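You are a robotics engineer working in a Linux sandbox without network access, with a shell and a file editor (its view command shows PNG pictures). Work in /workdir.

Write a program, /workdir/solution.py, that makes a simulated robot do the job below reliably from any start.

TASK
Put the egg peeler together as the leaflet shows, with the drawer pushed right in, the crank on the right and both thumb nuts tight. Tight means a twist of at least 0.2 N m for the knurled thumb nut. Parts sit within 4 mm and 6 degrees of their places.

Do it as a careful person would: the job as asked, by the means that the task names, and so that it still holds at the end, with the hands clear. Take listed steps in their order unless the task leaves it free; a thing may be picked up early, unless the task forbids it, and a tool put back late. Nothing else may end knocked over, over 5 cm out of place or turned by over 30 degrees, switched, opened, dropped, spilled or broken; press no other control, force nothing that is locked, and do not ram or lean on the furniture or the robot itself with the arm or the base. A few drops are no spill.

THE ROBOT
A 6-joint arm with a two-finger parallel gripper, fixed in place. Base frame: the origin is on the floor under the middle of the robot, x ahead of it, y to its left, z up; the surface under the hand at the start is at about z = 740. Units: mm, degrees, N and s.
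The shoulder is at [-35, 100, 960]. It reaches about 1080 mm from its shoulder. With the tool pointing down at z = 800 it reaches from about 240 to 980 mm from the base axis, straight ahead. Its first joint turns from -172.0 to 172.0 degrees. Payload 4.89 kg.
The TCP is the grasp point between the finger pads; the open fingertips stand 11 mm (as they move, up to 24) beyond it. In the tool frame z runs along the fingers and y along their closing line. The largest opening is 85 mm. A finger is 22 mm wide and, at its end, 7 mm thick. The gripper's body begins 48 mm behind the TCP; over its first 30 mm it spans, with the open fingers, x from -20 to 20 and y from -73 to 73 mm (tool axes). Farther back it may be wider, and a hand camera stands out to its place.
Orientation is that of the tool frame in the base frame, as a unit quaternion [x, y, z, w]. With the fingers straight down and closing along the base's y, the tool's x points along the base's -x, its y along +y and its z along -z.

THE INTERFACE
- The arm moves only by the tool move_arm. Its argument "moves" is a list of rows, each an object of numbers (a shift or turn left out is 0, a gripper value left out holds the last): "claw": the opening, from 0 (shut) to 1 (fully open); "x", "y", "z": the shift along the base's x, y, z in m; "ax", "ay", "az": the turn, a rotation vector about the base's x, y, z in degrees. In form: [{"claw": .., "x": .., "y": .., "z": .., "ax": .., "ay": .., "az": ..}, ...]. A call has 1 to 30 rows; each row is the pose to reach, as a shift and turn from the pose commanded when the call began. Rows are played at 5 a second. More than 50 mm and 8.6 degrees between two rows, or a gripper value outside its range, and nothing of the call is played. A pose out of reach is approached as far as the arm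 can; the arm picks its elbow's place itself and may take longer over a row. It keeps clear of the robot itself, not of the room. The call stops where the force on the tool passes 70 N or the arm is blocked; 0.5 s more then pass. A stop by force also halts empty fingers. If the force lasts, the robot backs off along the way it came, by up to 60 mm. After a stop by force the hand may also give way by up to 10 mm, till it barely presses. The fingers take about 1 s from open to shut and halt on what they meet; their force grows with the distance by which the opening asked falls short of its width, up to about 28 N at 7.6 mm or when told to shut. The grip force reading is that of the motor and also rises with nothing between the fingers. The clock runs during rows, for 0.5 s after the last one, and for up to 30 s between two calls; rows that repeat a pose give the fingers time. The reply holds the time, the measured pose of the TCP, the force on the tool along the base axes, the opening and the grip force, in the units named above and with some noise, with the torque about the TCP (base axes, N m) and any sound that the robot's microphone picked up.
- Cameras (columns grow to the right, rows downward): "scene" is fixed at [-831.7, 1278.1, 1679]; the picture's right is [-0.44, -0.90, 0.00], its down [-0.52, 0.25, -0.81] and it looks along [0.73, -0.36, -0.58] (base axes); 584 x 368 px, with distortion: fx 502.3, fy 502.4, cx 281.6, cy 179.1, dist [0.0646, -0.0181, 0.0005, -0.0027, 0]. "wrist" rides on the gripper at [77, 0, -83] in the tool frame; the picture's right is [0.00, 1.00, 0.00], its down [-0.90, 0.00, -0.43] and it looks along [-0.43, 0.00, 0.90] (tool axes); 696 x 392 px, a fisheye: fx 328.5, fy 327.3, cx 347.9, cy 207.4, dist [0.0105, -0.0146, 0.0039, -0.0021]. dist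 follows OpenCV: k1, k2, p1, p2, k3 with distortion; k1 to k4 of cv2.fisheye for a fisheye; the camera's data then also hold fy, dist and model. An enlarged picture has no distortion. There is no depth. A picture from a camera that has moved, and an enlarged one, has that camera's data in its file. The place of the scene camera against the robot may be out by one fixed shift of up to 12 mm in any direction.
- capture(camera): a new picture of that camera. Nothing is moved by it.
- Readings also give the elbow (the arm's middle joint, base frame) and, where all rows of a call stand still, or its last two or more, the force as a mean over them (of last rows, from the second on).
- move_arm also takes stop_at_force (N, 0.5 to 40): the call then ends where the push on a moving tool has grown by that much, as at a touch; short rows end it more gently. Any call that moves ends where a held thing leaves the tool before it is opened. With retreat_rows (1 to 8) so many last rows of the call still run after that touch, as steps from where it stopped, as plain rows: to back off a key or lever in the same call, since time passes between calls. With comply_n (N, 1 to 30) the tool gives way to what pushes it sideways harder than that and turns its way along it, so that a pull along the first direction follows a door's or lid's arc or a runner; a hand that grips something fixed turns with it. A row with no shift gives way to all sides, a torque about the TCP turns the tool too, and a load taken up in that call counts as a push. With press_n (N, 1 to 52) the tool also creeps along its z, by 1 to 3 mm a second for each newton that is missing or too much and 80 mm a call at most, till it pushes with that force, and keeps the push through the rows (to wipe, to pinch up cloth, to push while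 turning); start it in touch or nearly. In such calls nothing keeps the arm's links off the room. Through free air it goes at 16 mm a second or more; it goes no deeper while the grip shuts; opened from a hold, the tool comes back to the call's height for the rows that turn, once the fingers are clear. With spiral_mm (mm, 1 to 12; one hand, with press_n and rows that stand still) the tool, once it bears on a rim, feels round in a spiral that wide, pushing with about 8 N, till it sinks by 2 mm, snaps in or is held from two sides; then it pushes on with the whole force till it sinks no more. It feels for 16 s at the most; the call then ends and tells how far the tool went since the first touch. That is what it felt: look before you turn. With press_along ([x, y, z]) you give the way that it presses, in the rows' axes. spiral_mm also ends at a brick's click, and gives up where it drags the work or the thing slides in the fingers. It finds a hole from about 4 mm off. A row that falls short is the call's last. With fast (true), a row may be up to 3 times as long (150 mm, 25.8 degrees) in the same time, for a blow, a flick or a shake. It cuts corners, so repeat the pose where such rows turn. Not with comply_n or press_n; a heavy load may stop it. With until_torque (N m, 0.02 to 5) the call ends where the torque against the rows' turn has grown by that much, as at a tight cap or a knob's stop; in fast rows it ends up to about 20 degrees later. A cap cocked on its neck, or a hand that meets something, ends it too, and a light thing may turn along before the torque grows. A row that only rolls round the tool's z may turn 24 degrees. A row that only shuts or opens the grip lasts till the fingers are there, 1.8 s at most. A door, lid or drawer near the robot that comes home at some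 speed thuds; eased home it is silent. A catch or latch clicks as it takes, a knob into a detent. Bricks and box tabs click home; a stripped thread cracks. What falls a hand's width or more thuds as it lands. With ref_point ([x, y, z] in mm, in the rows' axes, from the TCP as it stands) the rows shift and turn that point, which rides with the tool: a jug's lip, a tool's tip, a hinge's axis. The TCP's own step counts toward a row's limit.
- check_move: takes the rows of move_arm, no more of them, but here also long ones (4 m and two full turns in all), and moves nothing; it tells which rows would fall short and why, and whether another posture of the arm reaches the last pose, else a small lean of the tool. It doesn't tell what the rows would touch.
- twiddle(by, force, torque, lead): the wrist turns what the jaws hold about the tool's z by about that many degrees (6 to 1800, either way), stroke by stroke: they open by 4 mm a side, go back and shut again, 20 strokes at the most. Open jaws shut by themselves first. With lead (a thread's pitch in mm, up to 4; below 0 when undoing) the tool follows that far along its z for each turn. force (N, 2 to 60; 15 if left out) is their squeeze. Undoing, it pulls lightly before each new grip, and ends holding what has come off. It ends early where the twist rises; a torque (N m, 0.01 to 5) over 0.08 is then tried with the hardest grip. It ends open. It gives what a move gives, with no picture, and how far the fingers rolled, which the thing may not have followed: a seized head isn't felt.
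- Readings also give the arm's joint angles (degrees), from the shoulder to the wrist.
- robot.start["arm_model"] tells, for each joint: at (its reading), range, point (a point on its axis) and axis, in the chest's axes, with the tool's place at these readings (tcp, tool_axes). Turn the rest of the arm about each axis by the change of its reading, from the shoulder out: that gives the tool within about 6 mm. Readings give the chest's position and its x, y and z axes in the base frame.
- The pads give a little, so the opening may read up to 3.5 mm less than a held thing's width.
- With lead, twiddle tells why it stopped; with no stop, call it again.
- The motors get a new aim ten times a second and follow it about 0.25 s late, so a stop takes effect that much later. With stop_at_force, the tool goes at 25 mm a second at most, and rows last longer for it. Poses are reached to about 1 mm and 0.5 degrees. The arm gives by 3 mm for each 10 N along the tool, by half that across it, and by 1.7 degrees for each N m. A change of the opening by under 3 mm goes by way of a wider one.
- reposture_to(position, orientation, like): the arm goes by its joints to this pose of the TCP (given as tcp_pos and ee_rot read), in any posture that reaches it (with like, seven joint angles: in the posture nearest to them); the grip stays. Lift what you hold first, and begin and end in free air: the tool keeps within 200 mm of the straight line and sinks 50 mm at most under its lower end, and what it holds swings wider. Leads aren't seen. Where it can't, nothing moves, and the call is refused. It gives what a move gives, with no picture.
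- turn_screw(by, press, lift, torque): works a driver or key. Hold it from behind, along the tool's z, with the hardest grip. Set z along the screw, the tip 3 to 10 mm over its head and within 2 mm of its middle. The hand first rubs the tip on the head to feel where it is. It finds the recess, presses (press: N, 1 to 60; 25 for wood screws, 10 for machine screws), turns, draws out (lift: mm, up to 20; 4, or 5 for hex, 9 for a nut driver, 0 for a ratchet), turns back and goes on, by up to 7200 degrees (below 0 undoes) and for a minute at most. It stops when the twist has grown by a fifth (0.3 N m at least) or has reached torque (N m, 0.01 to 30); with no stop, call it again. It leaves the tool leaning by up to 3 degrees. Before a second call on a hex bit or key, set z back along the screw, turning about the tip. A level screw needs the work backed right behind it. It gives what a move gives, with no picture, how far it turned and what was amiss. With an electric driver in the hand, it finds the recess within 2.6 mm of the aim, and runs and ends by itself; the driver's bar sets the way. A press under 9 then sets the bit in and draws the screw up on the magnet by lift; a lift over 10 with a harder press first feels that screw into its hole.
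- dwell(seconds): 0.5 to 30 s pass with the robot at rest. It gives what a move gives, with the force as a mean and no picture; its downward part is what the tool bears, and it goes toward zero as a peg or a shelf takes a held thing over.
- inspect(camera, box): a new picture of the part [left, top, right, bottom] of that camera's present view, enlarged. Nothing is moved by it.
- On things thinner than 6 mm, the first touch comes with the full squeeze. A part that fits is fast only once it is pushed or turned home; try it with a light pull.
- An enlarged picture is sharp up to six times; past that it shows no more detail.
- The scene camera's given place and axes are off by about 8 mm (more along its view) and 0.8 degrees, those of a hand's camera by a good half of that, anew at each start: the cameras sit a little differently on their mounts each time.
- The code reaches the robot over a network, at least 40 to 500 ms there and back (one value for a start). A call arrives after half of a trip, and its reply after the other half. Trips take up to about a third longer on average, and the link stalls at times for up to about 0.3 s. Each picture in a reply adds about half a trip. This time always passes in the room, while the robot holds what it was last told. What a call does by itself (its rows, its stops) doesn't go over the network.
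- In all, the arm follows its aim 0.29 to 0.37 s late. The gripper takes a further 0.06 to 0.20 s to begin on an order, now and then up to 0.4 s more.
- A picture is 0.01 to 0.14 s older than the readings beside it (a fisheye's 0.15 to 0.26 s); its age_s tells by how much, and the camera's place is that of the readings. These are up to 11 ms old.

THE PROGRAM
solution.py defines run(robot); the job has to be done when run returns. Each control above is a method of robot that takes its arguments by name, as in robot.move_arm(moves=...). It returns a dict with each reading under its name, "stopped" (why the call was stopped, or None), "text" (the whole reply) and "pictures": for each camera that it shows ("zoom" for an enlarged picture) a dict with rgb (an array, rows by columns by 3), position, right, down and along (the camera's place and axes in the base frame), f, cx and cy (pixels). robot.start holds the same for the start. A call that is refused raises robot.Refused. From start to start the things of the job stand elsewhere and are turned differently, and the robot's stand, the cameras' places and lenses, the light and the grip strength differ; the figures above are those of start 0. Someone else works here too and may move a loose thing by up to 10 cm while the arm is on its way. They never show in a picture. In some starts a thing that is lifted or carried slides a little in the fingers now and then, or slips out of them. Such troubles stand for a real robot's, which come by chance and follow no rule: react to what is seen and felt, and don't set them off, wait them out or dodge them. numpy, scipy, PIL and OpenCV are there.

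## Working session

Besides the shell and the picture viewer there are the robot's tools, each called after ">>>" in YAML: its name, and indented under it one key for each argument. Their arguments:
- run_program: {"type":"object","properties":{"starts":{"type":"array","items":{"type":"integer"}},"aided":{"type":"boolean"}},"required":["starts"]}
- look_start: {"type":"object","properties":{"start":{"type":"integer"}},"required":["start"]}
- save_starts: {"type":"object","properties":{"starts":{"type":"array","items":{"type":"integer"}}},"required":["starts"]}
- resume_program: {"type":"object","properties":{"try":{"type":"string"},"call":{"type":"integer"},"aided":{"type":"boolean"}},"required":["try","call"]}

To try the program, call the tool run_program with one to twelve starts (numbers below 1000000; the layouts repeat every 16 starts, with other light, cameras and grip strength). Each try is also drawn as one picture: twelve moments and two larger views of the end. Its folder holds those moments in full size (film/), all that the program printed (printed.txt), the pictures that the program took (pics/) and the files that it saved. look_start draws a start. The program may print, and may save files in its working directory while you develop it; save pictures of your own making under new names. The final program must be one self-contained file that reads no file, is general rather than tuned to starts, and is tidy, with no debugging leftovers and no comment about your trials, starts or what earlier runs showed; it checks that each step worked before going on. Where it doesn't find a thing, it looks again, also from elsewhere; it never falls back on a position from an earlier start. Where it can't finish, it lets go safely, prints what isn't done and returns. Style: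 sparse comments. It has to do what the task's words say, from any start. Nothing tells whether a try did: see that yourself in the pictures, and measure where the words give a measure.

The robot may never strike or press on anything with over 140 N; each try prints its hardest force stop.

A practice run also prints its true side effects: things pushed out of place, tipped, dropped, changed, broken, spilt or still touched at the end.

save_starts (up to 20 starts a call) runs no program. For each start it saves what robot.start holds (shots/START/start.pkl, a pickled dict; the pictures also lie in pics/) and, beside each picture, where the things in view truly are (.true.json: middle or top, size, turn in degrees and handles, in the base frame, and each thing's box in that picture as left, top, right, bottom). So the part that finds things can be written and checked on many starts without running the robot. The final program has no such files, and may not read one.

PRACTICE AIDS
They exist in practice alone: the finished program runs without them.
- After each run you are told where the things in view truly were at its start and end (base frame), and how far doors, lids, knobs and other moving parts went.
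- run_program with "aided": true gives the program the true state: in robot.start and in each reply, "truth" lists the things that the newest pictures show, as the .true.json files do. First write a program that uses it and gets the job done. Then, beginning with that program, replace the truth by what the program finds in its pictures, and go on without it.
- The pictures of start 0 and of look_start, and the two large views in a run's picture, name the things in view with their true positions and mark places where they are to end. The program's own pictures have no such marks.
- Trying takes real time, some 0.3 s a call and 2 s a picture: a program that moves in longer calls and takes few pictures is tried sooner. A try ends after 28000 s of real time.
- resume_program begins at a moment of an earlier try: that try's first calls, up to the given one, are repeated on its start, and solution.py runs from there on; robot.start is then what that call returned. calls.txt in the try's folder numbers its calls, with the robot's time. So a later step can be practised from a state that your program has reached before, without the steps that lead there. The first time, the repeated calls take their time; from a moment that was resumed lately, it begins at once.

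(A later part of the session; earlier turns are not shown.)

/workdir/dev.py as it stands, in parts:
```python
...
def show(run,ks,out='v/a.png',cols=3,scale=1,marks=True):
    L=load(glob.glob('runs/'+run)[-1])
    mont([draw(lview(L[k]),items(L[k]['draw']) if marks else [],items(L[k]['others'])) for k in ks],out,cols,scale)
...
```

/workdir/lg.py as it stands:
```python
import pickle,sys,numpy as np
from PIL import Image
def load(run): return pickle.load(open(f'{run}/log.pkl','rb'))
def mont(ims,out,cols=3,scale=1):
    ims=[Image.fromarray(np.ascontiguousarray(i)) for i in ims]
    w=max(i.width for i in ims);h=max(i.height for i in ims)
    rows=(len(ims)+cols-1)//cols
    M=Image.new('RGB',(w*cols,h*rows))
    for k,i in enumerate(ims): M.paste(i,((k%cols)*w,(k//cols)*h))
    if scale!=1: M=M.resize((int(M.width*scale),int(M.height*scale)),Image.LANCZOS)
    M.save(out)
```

```bash
cd /workdir; cat src/g_grips.py src/h_plan.py x/devlog.py dev.py ed.py
```

```text
# ---------------------------------------------------------------- choosing a grip

PICK_PLAY, RELEASE_PLAY = 12.0, 8.0


def hand_boxes(gap):
    """Half of the hand as boxes that run back from a front face: x range, y range, front."""
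    tip, half = tip_length(gap), gap / 2
    return np.array([(-11, 11, half, half + 7, tip), (-11, 11, half, half + 14, tip - 8),
                     (-18, 18, half, half + 30, tip - 36), (-20, 20, 0, 58 + 0.18 * gap, -48),
                     (-55, 38, 0, 32, -70), (-28, 28, 0, 38, -70), (0, 100, 0, 25, -65), (-70, 70, 0, 70, -185)])


def clearance(T, gap, points, table):
    """The least distance of the hand at T from the points and from the table."""
    x0, x1, y0, y1, front = hand_boxes(gap).T
    points = points[norm(points[:, :2] - T[:2, 3] + 80 * T[:2, 2]) < 170]
    lowest = T[2, 3] + np.minimum(T[2, 0] * x0, T[2, 0] * x1) - abs(T[2, 1]) * y1 + T[2, 2] * front
    x, y, z = ((points[:, :3] - T[:3, 3]) @ T[:3, :3]).T[..., None].astype(np.float32)
    gaps = np.array([np.maximum(x0 - x, x - x1), np.maximum(y0 - abs(y), abs(y) - y1), z - front])
    distance = np.sqrt((gaps.clip(0) ** 2).sum(0)) + gaps.max(0).clip(None, 0) - points[:, 3:]
    return min(distance.min(initial=np.inf), lowest.min() - table + 1)


class Grip:
    """A pinch, in the part's axes; the fingertips reach depth beyond its point."""

    def __init__(self, point, yaw, width, depth, pitch=0.0, roll=0.0, cost=0.0):
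        self.width, self.pitch, self.cost = width, pitch, cost
        self.pinch = tool(point, yaw, pitch, roll)
        self.ahead = tip_length(width) - depth
        self.T = self.pinch @ pose(z=-self.ahead)


def upright_grips(point, yaws, width, depth, pitches, slack=0.0, cost=0.0):
    """Grips whose lowest corner is level with that of the unpitched one, give or take the slack."""
    return [Grip(point, yaw, width, depth - max(0.0, 11 * np.sin(np.radians(abs(pitch))) - slack), pitch, cost=cost)
            for yaw in yaws for size in pitches for pitch in {size, -size}]


def round_grips(xs, yaws):
    return [Grip((x, 0, 0), yaw, 29.6, depth, pitch, cost=0.1 * (8 - depth) + 0.02 * abs(x - xs[0]))
            for x in xs for yaw in yaws for depth in (8, 4) for pitch in range(-24, 25, 8)]


def rolled(grip, roll):
    grip.pinch, grip.T = pose(roll=roll) @ grip.pinch, pose(roll=roll) @ grip.T
    return grip


FLIPS = [pose(), pose(yaw=180)]
ALL_ROUND = [pose(yaw=yaw) for yaw in range(0, 360, 15)]
SYMMETRIES = {DRAWER: [pose()], SPIRAL: [pose()], BAR: FLIPS, GUARD: FLIPS, PIPE: FLIPS, NUT: ALL_ROUND,
              FUNNEL: ALL_ROUND, ROLLER: [flip @ pose(roll=roll) for flip in FLIPS for roll in range(-36, 37, 6)]}
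GRIPS = {
    DRAWER: upright_grips((0, -70.75, 21), (0, 180), 24.5, 12, (0, 10, 20), 2),
    ROLLER: round_grips((0,), (0,)),
    SPIRAL: [rolled(grip, roll) for roll in range(-35, 36, 7) for grip in round_grips((25,), (0, 180))],
    BAR: [grip for x in (0, -20, 20, -36, 36) for grip in upright_grips((x, 0, 8), (0,), 18, 5, (0, 8, 16, 24), 0, abs(x) / 40)],
    NUT: upright_grips((0, 0, 9.5), (0,), 24.6, 5.5, (0, 10, 20, 30), 2),
    GUARD: upright_grips((0, 0, 61), (0,), 3.6, 14, (0, 10, 20), 5),
    PIPE: upright_grips((0, 0, 82), (90,), 19.2, 7.5, (0, 8, 16, 24), 5),
    FUNNEL: upright_grips((0, 0, 54), (0,), 52.6, 10, (0, 8, 16, 24), 5)}


class Transfer:
    """The best way to take a part to one of several poses, each given with its cost."""

    def __init__(self, bench, part, targets, lift, grips=None):
        self.bench, self.part, self.cost = bench, part, np.inf
        on_rest = part.shape is ROLLER and part.T[2, 3] > bench.table + 18
        here, there = bench.obstacles(part, not on_rest), bench.obstacles(part)
        sources = [(part.T @ symmetry, 0.0) for symmetry in SYMMETRIES[part.shape]]
        for grip in sorted(grips or GRIPS[part.shape], key=lambda grip: grip.cost + 0.03 * abs(grip.pitch)):
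            limit = self.cost - grip.cost
            first, source = self.best(sources, grip, PICK_PLAY, here, 40, limit)
            second, target = self.best(targets, grip, RELEASE_PLAY, there, lift, limit - first)
            if first + second < limit:
                self.cost, self.grip, self.source, self.target = grip.cost + first + second, grip, source, target

    def best(self, options, grip, play, points, lift, limit):
        arm, best = self.bench.arm, (np.inf, None)
        for P, cost in options:
            T = P @ grip.T
            cost += 0.03 * lean(T)
            if cost < min(limit, best[0]) and all(arm.reaches(t, 8, 166) for t in (T, raised(T, lift), T @ pose(z=-65))):
                room = clearance(T, grip.width + play, points, self.bench.table)
                cost += 0.3 * max(0.0, 4 - room) ** 2 + 0.02 * max(0.0, 15 - room) + abs(arm.posture(T)[1]) / 1000
                best = min(best, (cost, P), key=lambda option: option[0])
        return best


class Held:
    """A part in the fingers. As a shape it has the axes of the pinch, so that a fit turns it about the pads."""

    def __init__(self, part, grip):
        self.part, self.grip = part, grip
        self.local = inv(grip.pinch)
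        self.points = apply(self.local, part.shape.points)
        self.pinch = pose(z=grip.ahead)

    @property
    def T(self):
        """The part in the tool's axes."""
        return self.pinch @ self.local

    def outline(self, eye):
        points, tangents, hues = self.part.shape.outline(apply(self.grip.pinch, eye))
        return apply(self.local, points), tangents @ self.local[:3, :3].T, hues


# ---------------------------------------------------------------- planning room for the drawer

MOVING_COST = {DRAWER: 2.5, NUT: 1.5, BAR: 1.3, ROLLER: 2.0, SPIRAL: 3.0, FUNNEL: 6.0}


class FramePlan:
    """Where to walk the frame to, so that its front is free and within reach, and which parts to put aside for it.

    The frame is too heavy to lift. It turns in steps about pivots near its middle, so each step may also shift it.
    """
    CELL, HALF, TURN, TURNS = 5.0, 36, 7.5, 48

    def __init__(self, bench):
        self.bench, self.parts = bench, [part for part in bench.loose if part.shape in MOVING_COST]
        self.grid = grid = Grid([bench.F[:3, 3]], self.CELL * (self.HALF + 64), self.CELL)
        at = bench.grid.index(grid.xy)
        standing = [footprint(*part) for part in bench.loose if part.shape not in MOVING_COST]
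        tall = np.any([bench.unknown[at], *map(grid.hull, standing)], 0)
        masks = [tall | ~bench.open[at], tall, *(grid.hull(footprint(*part)) for part in self.parts)]
        self.spectra = fft.rfft2(np.array(masks, np.float32))
        self.inner = slice(64, 64 + 2 * self.HALF + 1)
        self.centres = grid.xy[self.inner, self.inner]
        self.bits = 1 << np.arange(len(self.parts))
        costs = [MOVING_COST[part.shape] + part.stubborn for part in self.parts]
        self.weights = ((np.arange(1 << len(self.parts))[:, None] & self.bits) > 0) @ costs
        _, _, cost, mask = (a[self.HALF, self.HALF] for a in self.layer(0, 3))
        self.cost, self.path = cost + self.weights[mask], []
        if self.cost > 1:
            mask = self.search(mask)
        self.aside = [part for part, bit in zip(self.parts, self.bits) if mask & bit]

    def overlap(self, yaw, *rectangles):
        """For each place of the frame, the area that each mask has within these rectangles of the frame's."""
        middle = pose(*self.centres[self.HALF, self.HALF], 0, yaw)
        stamp = np.any([self.grid.hull(apply(middle, rectangle(*r))) for r in rectangles], 0).astype(np.float32)
        areas = fft.irfft2(self.spectra * fft.rfft2(fft.ifftshift(stamp)).conj())
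        return np.rint(areas[:, self.inner, self.inner]) * self.CELL ** 2

    def layer(self, turn, margin):
        """For one heading: the cost of passing and the parts in the way, and the same for staying there."""
        yaw = heading(self.bench.F) + turn * self.TURN
        x, y = WALL_OUT + margin, HALF_DEPTH + margin
        body = self.overlap(yaw, ((-x, x), (-y, y)))
        about = self.overlap(yaw, ((-x - 35, x + 35), (-y - 35, y + 35)))
        way = self.overlap(yaw, ((-100 - margin, 100 + margin), (-196 - margin, 0)), ((-22 - margin, 22 + margin), (-232 - margin, 0)))
        air = self.overlap(yaw, ((-105, 105), (-270, 0)), ((0, 170 + margin), (-15, 95)))

        def radius(x, y):
            return norm(self.centres + apply(pose(yaw=yaw), (x, y, 0))[:2] - self.bench.arm.shoulder[:2])
        passing = body[0] / 100 + about[0] / 1e5 + 0.05 * (radius(0, 0) - 880).clip(0)
        beyond = np.max([radius(0, 0) - 850, radius(0, -215) - 910, radius(-POST_X, -POST_Y) - 890,
                         radius(POST_X, -POST_Y) - 890, 420 - radius(0, -270)], 0) + margin
        staying = way[0] / 10 + (air[1] + about[1]) / 1000 + 2 * beyond.clip(0) + 0.01 * (beyond + 40).clip(0)
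        blocking = way[2:] > 0
        for i, part in enumerate(self.parts):
            blocking[i] = blocking[i] & (part.shape is not DRAWER) | (air[2 + i] > 0) & (part.shape is FUNNEL)
            pinch = apply(part.T, (0, -70 * (part.shape is DRAWER), 0))[:2]
            local = (pinch - self.centres) @ pose(yaw=yaw)[:2, :2]
            room = norm((np.abs(local) - [WALL_OUT, HALF_DEPTH]).clip(0))
            staying += ~blocking[i] * (0.008 * (80 - room).clip(0))
            blocking[i] |= room < 36 + margin
        return passing, np.tensordot(self.bits, body[2:] > 0, 1), staying, np.tensordot(self.bits, blocking, 1)

    def shifts(self, turn):
        """The cells by which a step may shift the frame: more across its panels than along them."""
        cells = np.array(list(itertools.product(range(-2, 3), repeat=2)))
        local = cells * self.CELL @ pose(yaw=heading(self.bench.F) + turn * self.TURN)[:2, :2]
        return cells[norm(local / [5.5, 12.0]) <= 1]

    def search(self, best_mask):
        """Sweeps through the headings once for each grip, carrying along which parts each way disturbs."""
        passing, touched, staying, blocking = map(np.array, zip(*(self.layer(turn, 9) for turn in range(self.TURNS))))
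        cost, mask = np.full(passing.shape, np.inf), np.zeros(passing.shape, int)
        cost[0, self.HALF, self.HALF] = 0
        sweeps = []
        for _ in range(4):
            results = [self.sweep(cost + 1, mask.copy(), sense, passing, touched) for sense in (1, -1)]
            totals = [c + self.weights[m] for c, m, _ in results]
            which = (totals[1] < totals[0]).astype(int)
            cost, mask = (np.choose(which, [result[k] for result in results]) for k in (0, 1))
            sweeps.append((which, [result[2] for result in results]))
            total = cost + staying + self.weights[mask | blocking]
            end = np.unravel_index(total.argmin(), total.shape)
            if total[end] < self.cost:
                self.cost, self.path = total[end], self.trace(end, sweeps)
                best_mask = mask[end] | blocking[end]
        return best_mask

    def sweep(self, cost, mask, sense, passing, touched):
        came = np.full(cost.shape + (2,), 99, np.int8)
        for k in range(self.TURNS + self.TURNS // 2):
            a, b = k * sense % self.TURNS, (k + 1) * sense % self.TURNS
            padded, marks = np.pad(cost[a], 2, constant_values=np.inf), np.pad(mask[a], 2)
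            for shift in self.shifts((k + 0.5) * sense):
                window = tuple(slice(2 - d, 2 - d + len(cost[a])) for d in shift)
                c, m = padded[window] + passing[b] + 0.09 + 0.004 * shift @ shift, marks[window] | touched[b]
                better = c + self.weights[m] < cost[b] + self.weights[mask[b]]
                cost[b][better], mask[b][better], came[b][better] = c[better], m[better], shift
        return cost, mask, came

    def trace(self, state, sweeps):
        """The way to a state, as (sense, pose) after each step."""
        path = []
        for which, came in sweeps[::-1]:
            sense, came = 1 - 2 * which[state], came[which[state]]
            while came[state][0] != 99:
                turn, *cell = state
                path.append((sense, pose(*self.centres[tuple(cell)], self.bench.table, heading(self.bench.F) + turn * self.TURN)))
                state = ((turn - sense) % self.TURNS, *(cell - came[state]))
        return path[::-1]


# ---- development log
import pickle, time, traceback
np.set_printoptions(precision=2, suppress=True, linewidth=200)
_log, _state = [], dict(calls=0, t=0, truth={})
_file = open('log.txt', 'w')


def _fmt(a):
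    if isinstance(a, Fit):
        return f'<{a.support:.2f} n{a.count}>'
    if isinstance(a, float):
        return f'{a:.2f}'
    return str(a).replace('\n', ' | ')


def note(*a, view=None, draw=(), others=()):
    tag = ''
    if view is not None:
        k = len(_log)
        tag = f' #{k}'
        def plain(items):
            return [(s.part.shape.name, T @ s.local) if isinstance(s, Held) else (s.name, T) for s, T in items]
        _log.append(dict(name=a[0], jpg=cv2.imencode('.jpg', view.rgb, [1, 96])[1], draw=plain(draw), others=plain(others),
                         view={n: v for n, v in vars(view).items() if n not in ('rgb', 'tones')}, truth=dict(_state['truth'])))
    _file.write(f"{_state['calls']:4d} {_state['t']:6.1f} " + ' '.join(map(_fmt, a)) + tag + '\n')
    _file.flush()


class _Spy:
    def __init__(s, robot):
        s.robot, s.Refused, s.start = robot, robot.Refused, robot.start

    def __getattr__(s, n):
        def f(**k):
            r = getattr(s.robot, n)(**k)
            _state['calls'] += 1
            _state['t'] = r.get('t', _state['t'])
            if 'truth' in r and n in ('capture', 'inspect'):
                _state['truth'] = {(t['name'], i): t for i, t in enumerate(r['truth'])}
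            for key in r:
                if 'sound' in key or 'heard' in key:
                    note('SOUND', r[key])
            if r.get('stopped') and 'as much as was asked' not in r['stopped']:
                note('STOPPED', r['stopped'])
            return r
        return f


_run = run


def run(robot):
    try:
        _run(_Spy(robot))
    except Exception:
        note('CRASH', traceback.format_exc())
        print(traceback.format_exc()[-300:])
    pickle.dump(_log, open('log.pkl', 'wb'))
import glob,pickle,sys,json,time
src=''.join(open(f).read() for f in sorted(glob.glob('/workdir/src/[a-z]_*.py')))
exec(compile(src,'/workdir/src_all.py','exec'),globals())
open('/workdir/src_all.py','w').write(src)
from lg import load,mont
def xview(l,mount=np.eye(4)):
    r=l[2]; H=np.eye(4); H[:3,:3]=Rotation.from_quat(r['ee_rot']).as_matrix(); H[:3,3]=r['tcp_pos']
    return View(l[1],H,r['finger_gap'],mount)
def draw(view,items,others=(),scale=1,im=None):
    im=cv2.resize(view.rgb,None,fx=scale,fy=scale,interpolation=cv2.INTER_CUBIC) if im is None else im
    for shape,T in items:
        p=Probes(shape,T,view,2,others)
        if not p.count: continue
        off,good=p.offsets(np.maximum(.4*p.scale,.7))
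        for uv,o,g,s in zip(p.uv,off,good,p.scale):
            c=(0,255,0) if g>.4 and abs(o)<max(.6*s,1) else (255,0,0)
            cv2.circle(im,tuple(int(round(x*16)) for x in (uv+.5)*scale-.5),16,c,-1,cv2.LINE_AA,4)
    return im
np.set_printoptions(precision=2,suppress=True,linewidth=170)
def note(*a,**k): pass
SH={s.name:s for s in (FRAME,*KINDS)}
def lview(e):
    v=View.__new__(View); v.__dict__.update(e['view']); v.rgb=cv2.imdecode(e['jpg'],1); v.tones=np.log(cv2.GaussianBlur(v.rgb.astype(np.float32),(0,0),0.9)+25); return v
def items(l): return [(SH[n],T) for n,T in l]
def show(run,ks,out='v/a.png',cols=3,scale=1,marks=True):
    L=load(glob.glob('runs/'+run)[-1])
    mont([draw(lview(L[k]),items(L[k]['draw']) if marks else [],items(L[k]['others'])) for k in ks],out,cols,scale)
KEY={'shell drawer':'drawer','rubber roller':'rubber roller','feed spiral':'spiral','bearing bar':'bar','thumb nut':'nut','splash guard':'guard','spray pipe':'pipe','water funnel':'water funnel','frame':'frame'}
def truth_of(e,i=0):
    n,T=e['draw'][i]
    c=[t for t in e['truth'].values() if KEY[n] in t['name']]
    return min(c,key=lambda t:norm(t['centre']-T[:3,3])) if c else None
MID={'shell drawer':(0,-11,17),'rubber roller':(0,0,0),'feed spiral':(25,-19.5,0),'bearing bar':(0,0,8),'thumb nut':(0,0,7.5),'splash guard':(0,0,37.5),'spray pipe':(0,0,44.5),'water funnel':(0,0,33),'frame':(0,0,77.5)}
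def sub(f,*pairs):
    f='/workdir/src/'+f
    s=open(f).read()
    for a,b in zip(pairs[::2],pairs[1::2]):
        assert s.count(a)==1,(f,a,s.count(a))
        s=s.replace(a,b)
    open(f,'w').write(s)
def between(f,a,b,new):
    f='/workdir/src/'+f
    s=open(f).read()
    assert s.count(a)==1,(f,a,s.count(a))
    i=s.index(a); j=len(s) if b is None else s.index(b,i+1)
    open(f,'w').write(s[:i]+new+s[j:])
```

```bash
cd /workdir; ls runs/015_start66; grep -n "" runs/015_start66/log.txt | sed -n '/STEP spray pipe/,$p' | cut -c1-200
```

```text
calls.txt
film
film.png
log.pkl
log.txt
pics
printed.txt
solution.py
154: 262  895.1 STEP spray pipe
155: 262  895.1 take spray pipe 0.12 [-44.93  -0.01  -0.02] [30.65 -0.    0.  ]
156: 264  899.9 spot spray pipe <0.77 n331> [-0.13  0.35 -0.   -0.    0.    0.06] #45
157: 266  904.9 descend None [ 0.3   0.25  1.01  0.12  0.05 -0.05] [ 0.6 -0.1  0.8]
158: 267  906.7 grip 20.00 19.20 31.30 [-0.18  0.08  0.36]
159: 268  909.4 lifted 20.00 [ 0.04 -0.09 -0.85] [0.01 0.   0.02]
160: 270  913.8 held spray pipe <0.46 n296> [ 0.19 -0.01  0.62 -0.01 -0.42 -0.29] <0.46 n300> [-5.05 -0.02  8.12 -0.01 -3.27  0.22] #46
161: 270  913.8 frame <0.69 n588> [-0.2   0.19  0.    0.   -0.    0.02] #47
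162: 275  922.7 sunk False [-0.13  0.23 20.08] [ 0.11 -0.01  0.02] [-0.48 -0.46  0.08] [-0.02 -0.05 -0.01]
163: 276  924.3 sunk True [ 0.07  0.33 18.18] [ 0.11 -0.01  0.02] [-0.1 -0.3  1.2] [-0.   -0.04 -0.  ]
164: 277  927.0 circled 1.30 False [-0.03  0.33 18.08]
165: 278  928.3 sunk True [ 0.06  0.38 18.08] [ 0.22 -0.05  0.02] [-0.3 -0.6  1.9] [ 0.02 -0.12 -0.05]
166: 279  931.8 circled 2.00 False [ 0.76  0.28 18.08]
167: 280  933.3 sunk True [ 0.3   0.32 18.08] [0.36 0.03 0.02] [ 0.25 -0.54  6.53] [ 0.01 -0.   -0.03]
168: 281  937.4 circled 2.70 False [ 1.18 -0.08 18.08]
169: 282  938.8 sunk True [ 0.89 -0.03 18.08] [ 0.47  0.   -0.09] [ 0.5  -0.48  7.3 ] [-0.   -0.04  0.  ]
170: 283  941.7 circled 1.60 False [ 1.49 -0.23 18.08]
171: 284  943.1 sunk True [ 1.39  0.07 18.08] [0.47 0.   0.02] [ 0.17 -2.92  6.18] [-0.03 -0.05 -0.01]
172: 285  946.8 circled 2.30 False [ 2.48  0.22 18.08]
173: 286  948.2 sunk True [ 2.31  0.31 18.09] [ 0.83  0.02 -0.09] [1.03 0.3  7.48] [-0.06 -0.05 -0.04]
174: 287  952.6 circled 3.00 False [ 4.04  0.33 17.8 ]
175: 288  954.3 sunk True [ 3.54  0.23 17.8 ] [ 1.02 -0.15  0.02] [ 1.01 -1.79  6.46] [-0.03 -0.02 -0.01]
176: 291  958.8 held spray pipe <0.40 n295> [-0.07 -0.02  0.31 -0.14 -0.12 -0.05] <0.45 n293> [ 2.94 -0.03 -1.96  0.22  7.89  0.2 ] #48
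177: 291  958.8 frame <0.67 n585> [-0.32  0.23  0.    0.   -0.    0.02] #49
178: 294  964.8 sunk False [ 1.05 -0.2  20.29] [ 1.14 -0.01  0.07] [ 0.05 -0.41  0.41] [-0.03 -0.02 -0.07]
179: 295  966.6 sunk True [ 1.25 -0.2  17.79] [ 1.14 -0.01  0.07] [ 0.1 -0.1  0.4] [ 0.02 -0.03 -0.07]
180: 296  969.3 circled 1.30 False [ 1.41 -0.16 17.79]
181: 297  970.7 sunk True [ 1.55 -0.3  17.79] [ 1.14 -0.01  0.07] [ 0.17 -0.38  6.19] [-0.05 -0.05 -0.04]
182: 298  974.2 circled 2.00 False [ 2.05  0.1  17.79]
183: 299  975.6 sunk True [ 2.    0.39 17.79] [1.17 0.1  0.07] [ 0.39 -0.6   6.67] [-0.05 -0.05 -0.01]
184: 300  979.7 circled 2.70 False [ 2.6   0.09 17.69]
185: 301  981.1 sunk True [ 2.13  0.19 17.7 ] [ 1.42  0.15 -0.04] [ 2.82 -0.41  7.41] [-0.04  0.   -0.05]
186: 302  983.9 circled 1.60 False [ 2.82  0.24 17.5 ]
187: 303  985.4 sunk True [ 0.15 -0.14 17.57] [0.55 0.03 0.07] [-1.1  0.1  2.6] [ 0.01  0.08 -0.02]
188: 304  989.1 circled 2.30 False [-0.42 -0.8  17.47]
189: 305  990.5 sunk True [-0.42 -0.9  17.57] [0.22 0.12 0.07] [0.53 0.09 7.32] [-0.03 -0.08 -0.02]
190: 306  995.0 circled 3.00 False [ 0.38 -1.4  17.47]
191: 307  996.5 sunk True [-0.01 -1.25 17.47] [0.11 0.15 0.07] [ 0.36 -0.6   7.83] [-0.03 -0.04 -0.02]
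192: 310 1001.0 held spray pipe <0.36 n288> [-0.05 -0.03  0.3   0.05 -0.01 -0.1 ] <0.37 n289> [-2.11 -0.03  3.29  0.01 -0.67 -0.16] #50
193: 310 1001.0 frame <0.64 n586> [-0.31  0.16  0.   -0.   -0.    0.02] #51
194: 314 1008.6 sunk False [ 0.85 -0.11 19.17] [0.15 0.21 0.05] [ 0.09  0.1  -0.2 ] [-0.02 -0.01 -0.02]
195: 315 1010.5 sunk True [ 0.55 -0.21 17.17] [0.15 0.21 0.05] [-0.9  0.3  0.6] [ 0.02  0.02 -0.01]
196: 316 1013.1 circled 1.30 False [ 0.09 -1.15 17.17]
197: 317 1014.5 sunk True [-0.1  -1.01 17.17] [0.12 0.1  0.05] [-0.3  0.3  1.8] [ 0.03  0.01 -0.08]
198: 318 1017.9 circled 2.00 False [ 0.79 -1.65 17.07]
199: 319 1019.4 sunk True [ 0.6  -1.5  17.07] [0.12 0.1  0.17] [-0.41 -1.73  6.43] [-0.03  0.03 -0.03]
200: 320 1022.7 circled 2.70 True [-0.57 -0.53 17.87]
201: 321 1024.3 sunk True [-0.98 -0.42 17.57] [0.44 0.37 0.39] [0.1 0.5 0.1] [ 0.05 -0.03 -0.04]
202: 322 1027.1 circled 1.60 False [-0.3  -0.72 17.47]
203: 323 1028.5 sunk True [-0.33 -0.66 17.17] [0.52 0.23 0.53] [0.4 0.  0.9] [ 0.12 -0.02 -0.05]
204: 324 1031.6 circled 2.30 True [-1.16 -0.04 17.98]
205: 325 1033.2 sunk True [-1.91  0.32 17.68] [0.83 0.5  0.75] [-0.7  0.8  1. ] [ 0.05  0.02 -0.02]
206: 326 1036.6 circled 3.00 True [-3.7   0.8  18.69]
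207: 327 1038.5 sunk True [-3.59  1.23 16.97] [0.07 0.35 0.16] [0.81 2.74 0.97] [ 0.02 -0.01 -0.03]
208: 328 1041.4 TROUBLE the spray pipe does not go in
209: 330 1045.2 held spray pipe <0.12 n281> [ 0.1  -0.01  0.12  0.03 -0.04  0.04] <0.23 n271> [ 9.23  0.03 -6.01 -0.04 -8.18  0.01] #52
210: 334 1056.6 sunk False [ 0.22 -0.11 19.76] [0.1  0.15 0.27] [ 0.55  0.62 -0.23] [-0.08  0.02  0.06]
211: 335 1059.6 sunk False [ 0.02  0.09 12.16] [0.1  0.15 0.27] [0.64 0.44 0.01] [-0.07  0.01  0.07]
212: 336 1062.6 sunk False [0.08 0.2  5.97] [0.16 0.3  0.27] [0.41 0.26 1.54] [-0.18  0.01  0.01]
213: 337 1064.2 sunk True [0.54 0.51 3.37] [0.22 0.45 0.27] [ 0.4 -0.3  1. ] [-0.07  0.01  0.07]
214: 338 1066.8 circled 1.30 False [1.11 0.49 3.37]
215: 339 1068.2 sunk True [1.11 0.49 3.37] [0.18 0.56 0.12] [-0.83 -0.03  9.36] [-0.16 -0.01  0.03]
216: 340 1071.7 circled 2.00 False [ 1.64 -0.05  3.27]
217: 341 1073.0 sunk True [1.72 0.03 3.37] [0.33 0.5  0.27] [1.6 0.3 1.7] [-0.13 -0.06  0.06]
218: 342 1077.0 circled 2.70 False [ 2.64 -0.35  3.47]
219: 343 1078.4 sunk True [ 2.62 -0.27  3.47] [0.33 0.5  0.27] [0.2 0.5 1.8] [-0.13 -0.    0.03]
220: 372 1129.7 follow <0.78 n1236> [-0.39 -0.17  0.    0.    0.   -0.01]
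221: 372 1129.7 loose [('water funnel', [453.6, 589.6, 743.6, -0.0]), ('spray pipe', [428.2, 450.2, 744.6, 22.7])]
222: 372 1129.7 STEP spray pipe
223: 372 1129.7 take spray pipe 0.11 [112.72   0.03  -0.04] [30.64 -0.    0.  ]
224: 374 1139.9 spot spray pipe <0.71 n331> [-0.45 -0.72 -0.    0.   -0.    0.4 ] #53
225: 376 1145.2 descend None [-0.17 -0.35  0.11 -0.04  0.03 -0.14] [ 0.3 -0.9  0. ]
226: 377 1147.0 grip 20.20 19.20 30.90 [-0.03 -0.04  0.13]
227: 378 1149.7 lifted 20.20 [-0.09  0.06 -0.71] [ 0.01  0.   -0.02]
228: 380 1154.3 held spray pipe <0.33 n297> [ 0.08 -0.01 -0.34 -0.07  0.79 -0.1 ] <0.55 n303> [-4.81 -0.02  8.86  0.15 -1.82  0.39] #54
229: 380 1154.3 frame <0.72 n584> [-0.03  0.33  0.    0.   -0.    0.01] #55
230: 385 1163.2 sunk False [ 0.2   0.07 19.72] [ 0.18 -0.17  0.07] [ 1.18  0.4  -0.89] [-0.01  0.   -0.03]
231: 386 1166.2 sunk False [ 0.4   0.17 12.92] [ 0.18 -0.17  0.07] [ 1.02  0.52 -0.87] [ 0.02  0.01 -0.02]
232: 387 1168.0 sunk True [ 0.05  0.2  10.11] [ 0.04 -0.25  0.08] [ 0.   0.7 -1.2] [-0.01 -0.01 -0.01]
233: 388 1170.7 circled 1.30 False [-0.21  0.21 10.01]
234: 389 1172.2 sunk True [-0.87  1.13  8.11] [ 0.1  -0.03  0.18] [0.  2.8 0.2] [-0.1   0.04 -0.06]
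235: 390 1175.0 circled 2.00 True [-2.19  0.92  8.32]
236: 391 1176.6 sunk True [-3.29  1.62  6.62] [0.27 0.17 0.4 ] [-0.4  3.   0.8] [ 0.03  0.03 -0.02]
237: 392 1179.8 circled 2.70 True [-4.98 -0.22  8.03]
238: 393 1181.3 sunk True [-5.8  -0.48  6.33] [ 0.4  -0.22  0.44] [-0.9  2.4  0. ] [ 0.   -0.   -0.04]
239: 399 1190.8 confirm spray pipe <0.37 n540> [-0.53  0.6  -2.33  0.08 -0.85 -0.58] 4.53 #56
240: 399 1190.8   second #57
241: 399 1190.8 TROUBLE the spray pipe does not sit in its place
242: 426 1237.8 follow <0.73 n1256> [ 0.07 -0.05  0.    0.    0.    0.  ]
243: 426 1237.8 loose [('water funnel', [452.8, 589.6, 743.6, -0.0])]
244: 446 1273.9 loose [('water funnel', [453.0, 589.4, 743.6, -0.0])]
245: 466 1313.5 loose [('water funnel', [453.3, 589.6, 743.6, -0.0])]
246: 466 1313.5 STEP spray pipe
247: 466 1313.5 TROUBLE no spray pipe is to be seen
```

```bash
cd /workdir; cat > /tmp/s.py <<'E'
from dev import *
show('015_start66',[45,46,48,53,54,56],cols=3)
E
python /tmp/s.py 2>&1 || (cp /tmp/s.py s_.py; python s_.py)
```

```text
(no output)
```

View /workdir/v/a.png

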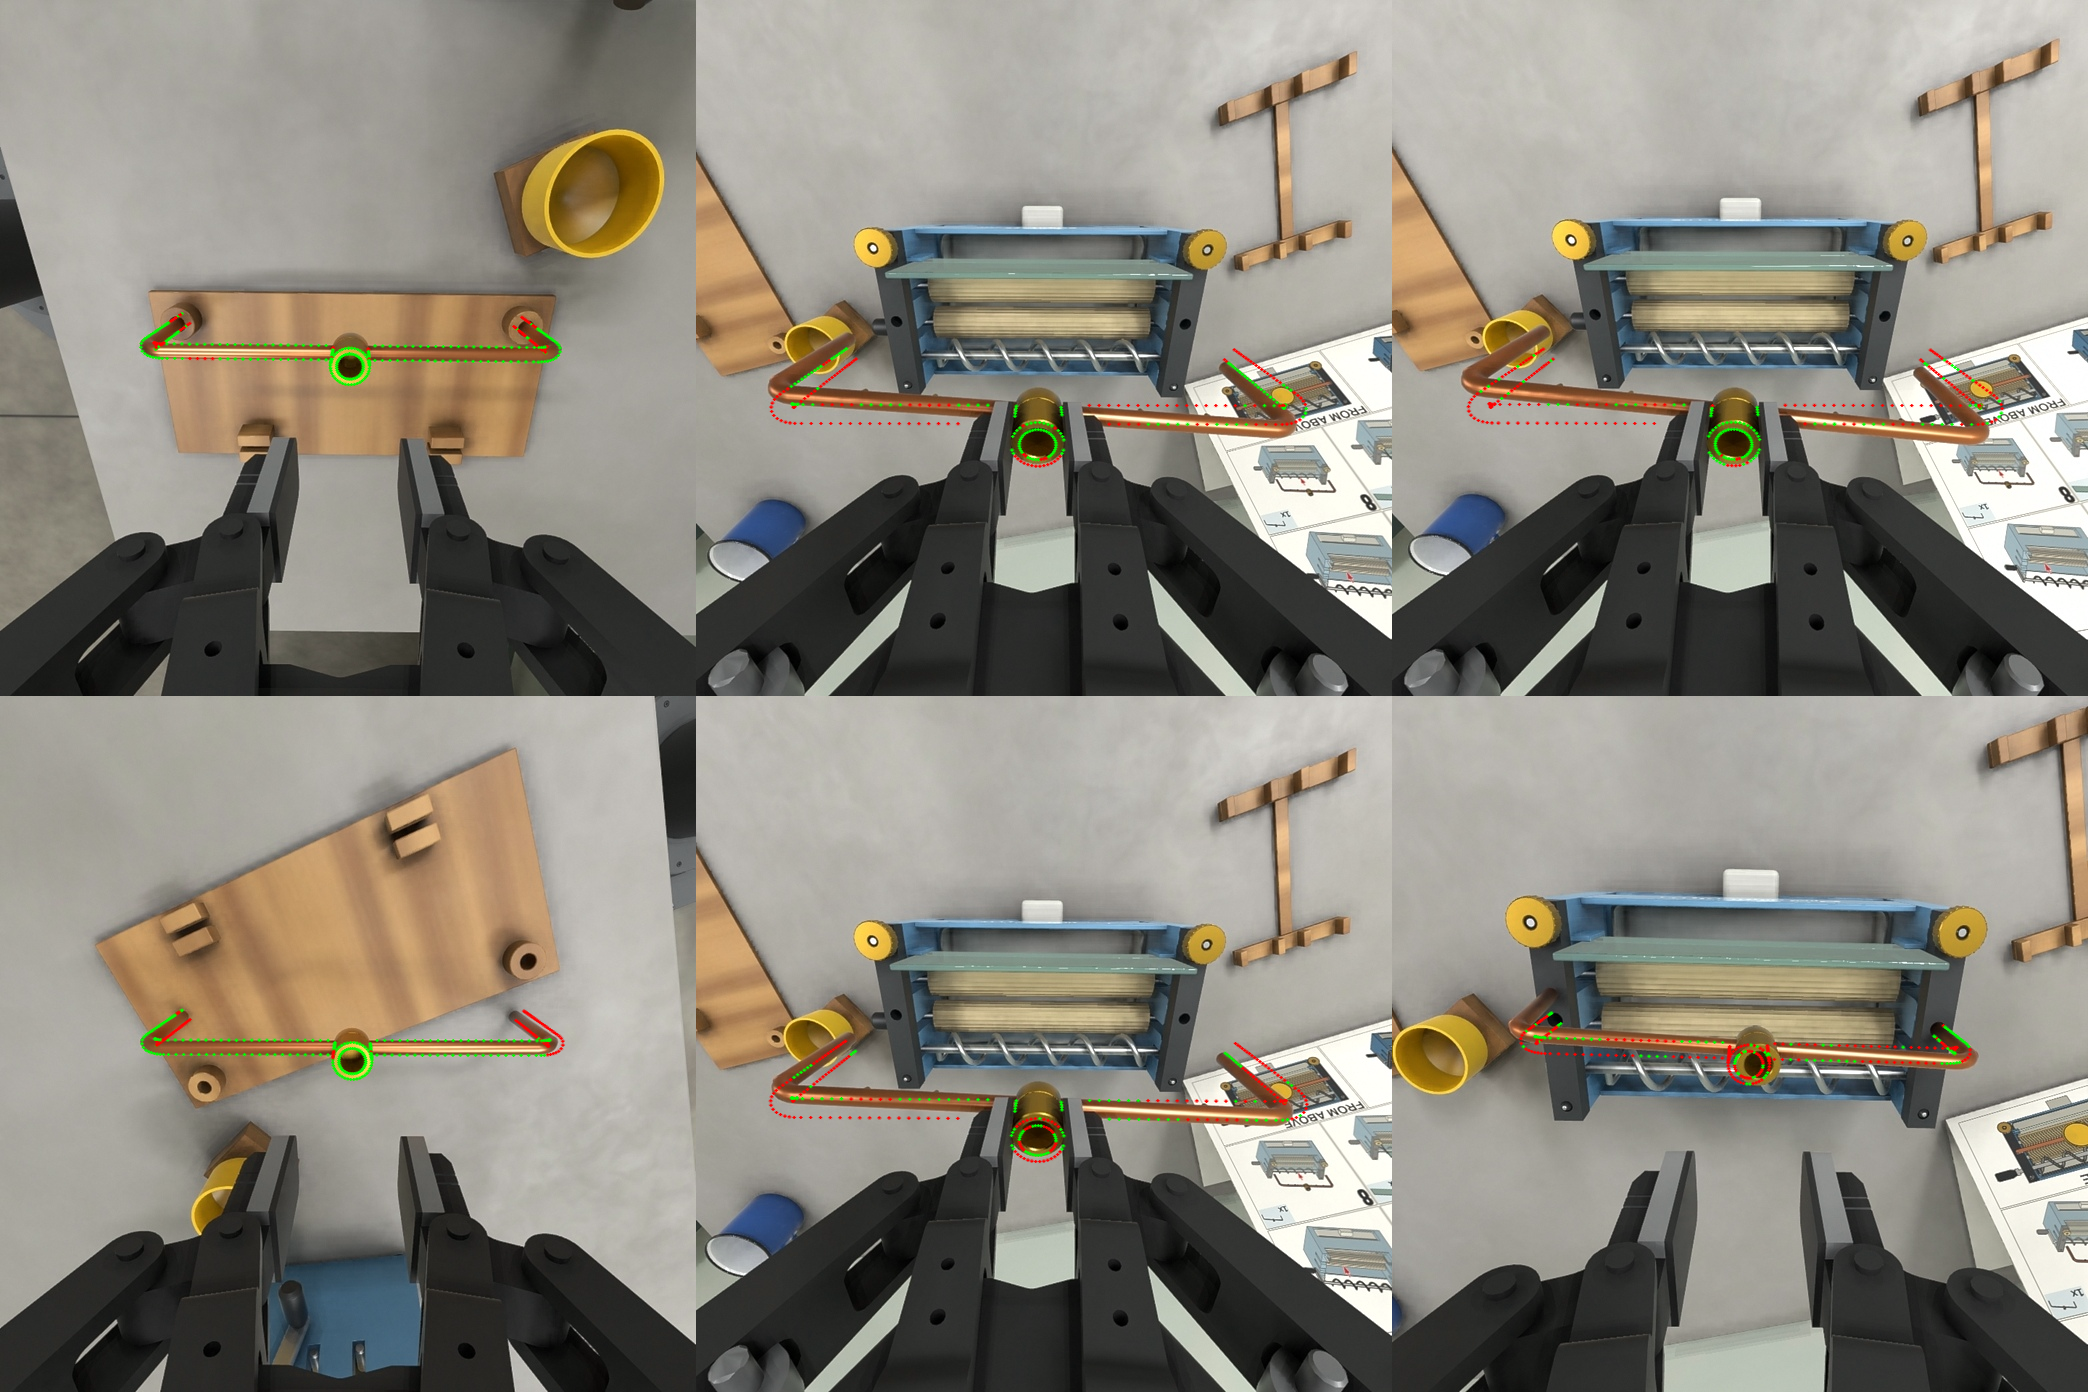

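```bash
cd /workdir; grep -n "" runs/015_start75/log.txt | sed -n '/STEP splash/,$p' | cut -c1-200 | head -70; grep -h "held" runs/015_start66/log.txt | cut -c1-200
```

```text
145: 282  936.6 STEP splash guard
146: 282  936.6 take splash guard 0.11 [48.93 -0.01 -0.03] [138.8   0.    0. ]
147: 284  940.0 spot splash guard <0.91 n121> [-7.24  1.47  0.    0.   -0.    0.22] #43
148: 286  945.4 descend None [ 0.52 -0.39  0.49 -0.24 -0.1   0.22] [-0.6  0.5  0.5]
149: 287  947.2 grip 3.90 3.60 35.10 [-0.17 -0.04  0.14]
150: 288  949.9 lifted 3.90 [-0.16 -0.09 -0.83] [0.   0.05 0.03]
151: 290  954.6 held splash guard <0.71 n55> [-0.    0.01 -0.    0.01  0.01  0.02] <0.96 n39> [-10.13   0.     9.97   0.     7.33   0.01] #44
152: 290  954.6 frame <0.88 n288> [-0.23 -0.45  0.    0.    0.   -0.07] #45
153: 294  960.7 sunk True [-0.19  0.2  54.4 ] [ 0.06 -0.03 -0.14] [-0.9  0.3  0.1] [ 0.04 -0.02  0.02]
154: 295  963.4 circled 1.30 False [ 0.48 -0.16 53.91]
155: 296  965.0 sunk True [ 0.2   0.24 52.92] [-0.06 -0.69 -0.14] [-0.08 -0.91  3.39] [ 0.03 -0.08  0.03]
156: 297  968.4 circled 2.00 False [ 0.67  0.29 52.72]
157: 298  970.2 sunk True [ 0.19  0.52 51.84] [ 0.04 -1.27 -0.14] [ 0.12 -1.41  3.9 ] [-0.   -0.06  0.04]
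158: 299  974.3 circled 2.70 False [ 1.13  1.18 51.25]
159: 300  975.9 sunk True [-0.29  0.65 51.63] [-0.15 -1.09 -0.14] [-2.  -0.4 -0.2] [-0.01 -0.02  0.  ]
160: 301  978.7 circled 1.60 False [-1.31  1.63 51.73]
161: 302  980.6 sunk False [-1.66  1.91 50.94] [-0.29 -1.39 -0.14] [-0.28 -0.89  1.74] [-0.   -0.17 -0.03]
162: 303  984.2 circled 2.30 False [-1.54  1.18 51.33]
163: 304  986.1 sunk False [-1.76  1.41 50.84] [-0.29 -1.39 -0.14] [-0.32 -1.    1.76] [-0.02 -0.19 -0.02]
164: 305  990.6 circled 3.00 False [-1.3   1.31 51.13]
165: 306  992.4 sunk False [-1.56  1.41 50.74] [-0.29 -1.39 -0.14] [-0.17 -0.84  1.88] [-0.   -0.2   0.02]
166: 309  996.2 held splash guard <0.72 n55> [-0.    0.   -0.    0.    0.    0.01] <0.94 n39> [-10.07  -0.     6.13  -0.     4.3    0.  ] #46
167: 309  996.2 frame <0.89 n287> [-0.13 -0.35  0.    0.    0.   -0.09] #47
168: 312 1001.0 sunk True [-0.01  0.73 50.83] [-0.3  -1.02 -0.15] [-0.2  0.5  0.2] [ 0.04 -0.02 -0.03]
169: 313 1003.7 circled 1.30 False [-0.02 -0.14 50.84]
170: 314 1005.6 sunk False [-0.17  0.34 49.95] [-0.31 -1.64 -0.15] [ 0.55 -0.28  3.76] [ 0.01 -0.29 -0.03]
171: 315 1009.0 circled 2.00 False [ 0.2  -0.88 49.61]
172: 316 1011.1 sunk False [ 0.18 -0.05 48.21] [ 0.01 -0.54  0.07] [ 0.53 -0.6   6.44] [-0.04 -0.51 -0.07]
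173: 317 1015.2 circled 2.70 False [ 1.33 -0.43 47.21]
174: 318 1017.2 sunk False [ 1.35 -0.95 45.81] [-0.07 -0.32 -0.04] [ 1.2  -0.91  6.7 ] [-0.02 -0.52 -0.01]
175: 319 1020.1 circled 1.60 False [ 0.7  -1.58 44.81]
176: 320 1022.1 sunk False [ 0.48 -0.45 42.71] [ 0.01 -0.54  0.07] [ 1.27 -1.03  6.77] [-0.   -0.52 -0.07]
177: 321 1025.8 circled 2.30 False [ 0.9  -0.98 41.31]
178: 322 1028.1 sunk False [ 0.91 -0.2  38.61] [-0.03 -0.43  0.07] [ 1.53 -1.3   6.82] [-0.03 -0.48 -0.08]
179: 323 1032.5 circled 3.00 False [ 1.53 -1.23 37.71]
180: 324 1034.6 sunk False [ 1.25 -1.35 36.21] [-0.07 -0.32 -0.04] [ 1.77 -0.75  6.71] [ 0.01 -0.52 -0.03]
181: 327 1038.9 held splash guard <0.73 n56> [ 0.    0.    0.03  0.   -0.15  0.01] <0.96 n47> [-9.72 -0.01  0.65 -0.01 -3.95  0.01] #48
182: 327 1038.9 frame <0.90 n284> [-0.03 -0.42  0.    0.    0.   -0.07] #49
183: 330 1044.5 sunk True [ 0.07  0.47 37.67] [ 0.    0.29 -0.05] [0.1 0.5 1.3] [ 0.02 -0.06 -0.03]
184: 331 1047.1 circled 1.30 False [ 0.24 -0.48 37.38]
185: 332 1049.2 sunk False [ 0.14 -0.07 36.58] [-0.05 -0.22  0.06] [ 0.94 -0.08  4.39] [-0.02 -0.34 -0.05]
186: 333 1052.7 circled 2.00 False [ 0.65  0.6  36.98]
187: 334 1054.5 sunk False [-0.16  1.03 36.78] [-0.05 -0.22 -0.05] [ 1.45 -0.03  4.52] [ 0.02 -0.32  0.02]
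188: 335 1058.6 circled 2.70 False [ 0.69  0.15 36.88]
189: 336 1060.5 sunk False [ 0.24  0.43 36.48] [-0.05 -0.22 -0.05] [1.65 0.   4.51] [ 0.04 -0.37  0.01]
190: 337 1063.3 circled 1.60 False [ 0.74  0.42 36.98]
191: 338 1065.2 sunk False [ 0.42  0.75 36.48] [ 0.02 -0.07  0.06] [ 1.26 -0.13  4.12] [ 0.02 -0.33 -0.03]
192: 339 1068.8 circled 2.30 False [ 0.72  0.25 36.58]
193: 340 1070.7 sunk False [ 0.41  0.28 35.88] [-0.01 -0.33 -0.05] [1.61 0.42 4.79] [ 0.   -0.44  0.03]
194: 341 1075.2 circled 3.00 False [ 1.02 -0.05 36.08]
195: 342 1077.1 sunk False [ 0.36  0.81 35.58] [-0.12 -0.37 -0.05] [ 2.28 -0.9   6.48] [ 0.04 -0.49 -0.03]
196: 343 1079.8 TROUBLE the splash guard does not go in
197: 345 1084.0 held splash guard <0.71 n57> [ 0.   -0.02  0.02 -0.02 -0.18  0.  ] <0.76 n64> [-0.09 -0.02  3.52 -0.04 -6.27  0.  ] #50
198: 348 1092.9 sunk True [ 0.88 -0.11 37.45] [0.11 0.21 0.11] [-0.6 -0.3  0.4] [-0.03  0.08 -0.01]
199: 349 1095.5 circled 1.30 False [ 0.79  0.43 36.35]
200: 350 1097.6 sunk False [ 1.52  0.99 33.26] [-0.13 -0.31  0.11] [-0.56 -0.39 -0.37] [ 0.02  0.01 -0.03]
201: 351 1100.7 sunk False [ 1.02  0.79 25.96] [-0.13 -0.31  0.11] [-0.38 -0.54 -0.54] [ 0.02  0.01 -0.02]
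202: 352 1103.3 sunk True [ 1.06  0.17 20.95] [-0.03 -0.1   0.11] [0.05 0.28 2.5 ] [0.06 0.1  0.01]
203: 353 1106.8 circled 2.00 False [ 1.81 -0.47 20.55]
204: 354 1108.9 sunk False [ 1.4  -0.26 20.25] [-0.1   0.3   0.11] [ 0.61 -0.19  4.99] [0.07 0.36 0.02]
205: 355 1113.0 circled 2.70 False [-0.74 -1.34 17.65]
206: 356 1114.5 sunk True [-0.45 -1.05 17.65] [-0.2  0.1  0. ] [-0.7 -0.9  1.2] [0.06 0.1  0.02]
207: 357 1117.4 circled 1.60 False [-0.15 -0.7  17.75]
208: 358 1119.3 sunk False [-0.1  -0.72 17.35] [-0.09  0.05  0.  ] [-0.35 -0.69  4.58] [ 0.04  0.41 -0.03]
209: 359 1123.0 circled 2.30 False [ 0.2  -0.32 17.05]
210: 360 1124.4 sunk True [-0.05 -0.44 17.15] [-0.19  0.09  0.11] [-1.2  0.7  0.9] [ 0.    0.06 -0.03]
211: 361 1128.9 circled 3.00 False [ 1.17 -0.7  16.75]
212: 362 1130.5 sunk True [ 0.25 -1.   16.15] [-0.36  0.55  0.11] [0.95 1.29 4.44] [ 0.08  0.05 -0.03]
213: 364 1138.5 TROUBLE the splash guard cannot be set down
214: 366 1140.1 held splash guard <0.66 n58> [-0.   -0.01  0.02 -0.01 -0.14 -0.01] <0.96 n58> [ -6.8   -0.01  -3.57  -0.04 -11.08  -0.  ] #51
  52  137.8 held shell drawer <0.76 n142> [ 0.27 -0.21 -0.13 -0.13  0.58  0.03] <0.71 n139> [ 0.13 -0.1   0.06  0.1   1.62  0.01] #1
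  77  198.7 held rubber roller <0.97 n120> [ 0.19  0.07 -0.08 -0.    0.08  0.05] <0.97 n121> [ 0.19  0.07 -0.21 -0.   -0.04  0.05] #6
  99  247.6 held rubber roller <0.85 n124> [ 0.37 -0.02 -0.25  0.   -0.41  0.  ] <0.85 n124> [ 0.35 -0.02 -0.34  0.   -0.44  0.  ] #11
 121  296.5 held feed spiral <0.55 n352> [ 0.54  0.04  0.05 -0.33 -0.4  -0.18] <0.58 n327> [  5.05  -0.02 -10.86  -0.02   3.76   0.02] #16
 141  339.7 held bearing bar <0.93 n122> [ 0.42 -0.03  0.1  -0.02 -0.1  -0.03] <0.93 n122> [ 0.41 -0.03  0.16 -0.02 -0.13 -0.03] #21
 168  392.8 held bearing bar <0.96 n122> [ 0.55 -0.03 -0.25 -0.01 -0.39 -0.02] <0.96 n114> [ 0.87 -0.   -0.92 -0.   -0.11 -0.03] #26
 189  435.3 held thumb nut <0.98 n60> [ 0.07 -0.01  0.04  0.    0.32  0.  ] <0.98 n60> [ 0.48 -0.02 -0.53 -0.    2.55  0.  ] #31
 215  647.0 held thumb nut <0.97 n62> [-0.01 -0.01  0.02  0.    0.27  0.  ] <0.97 n62> [-0.35 -0.02  0.4  -0.    1.43  0.  ] #36
 241  851.3 held splash guard <0.99 n74> [-0.09 -0.03 -0.02  0.    0.1  -0.  ] <0.97 n78> [ -1.65  -0.   -12.18   0.04  -6.77   0.02] #41
 270  913.8 held spray pipe <0.46 n296> [ 0.19 -0.01  0.62 -0.01 -0.42 -0.29] <0.46 n300> [-5.05 -0.02  8.12 -0.01 -3.27  0.22] #46
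 291  958.8 held spray pipe <0.40 n295> [-0.07 -0.02  0.31 -0.14 -0.12 -0.05] <0.45 n293> [ 2.94 -0.03 -1.96  0.22  7.89  0.2 ] #48
 310 1001.0 held spray pipe <0.36 n288> [-0.05 -0.03  0.3   0.05 -0.01 -0.1 ] <0.37 n289> [-2.11 -0.03  3.29  0.01 -0.67 -0.16] #50
 330 1045.2 held spray pipe <0.12 n281> [ 0.1  -0.01  0.12  0.03 -0.04  0.04] <0.23 n271> [ 9.23  0.03 -6.01 -0.04 -8.18  0.01] #52
 380 1154.3 held spray pipe <0.33 n297> [ 0.08 -0.01 -0.34 -0.07  0.79 -0.1 ] <0.55 n303> [-4.81 -0.02  8.86  0.15 -1.82  0.39] #54
```

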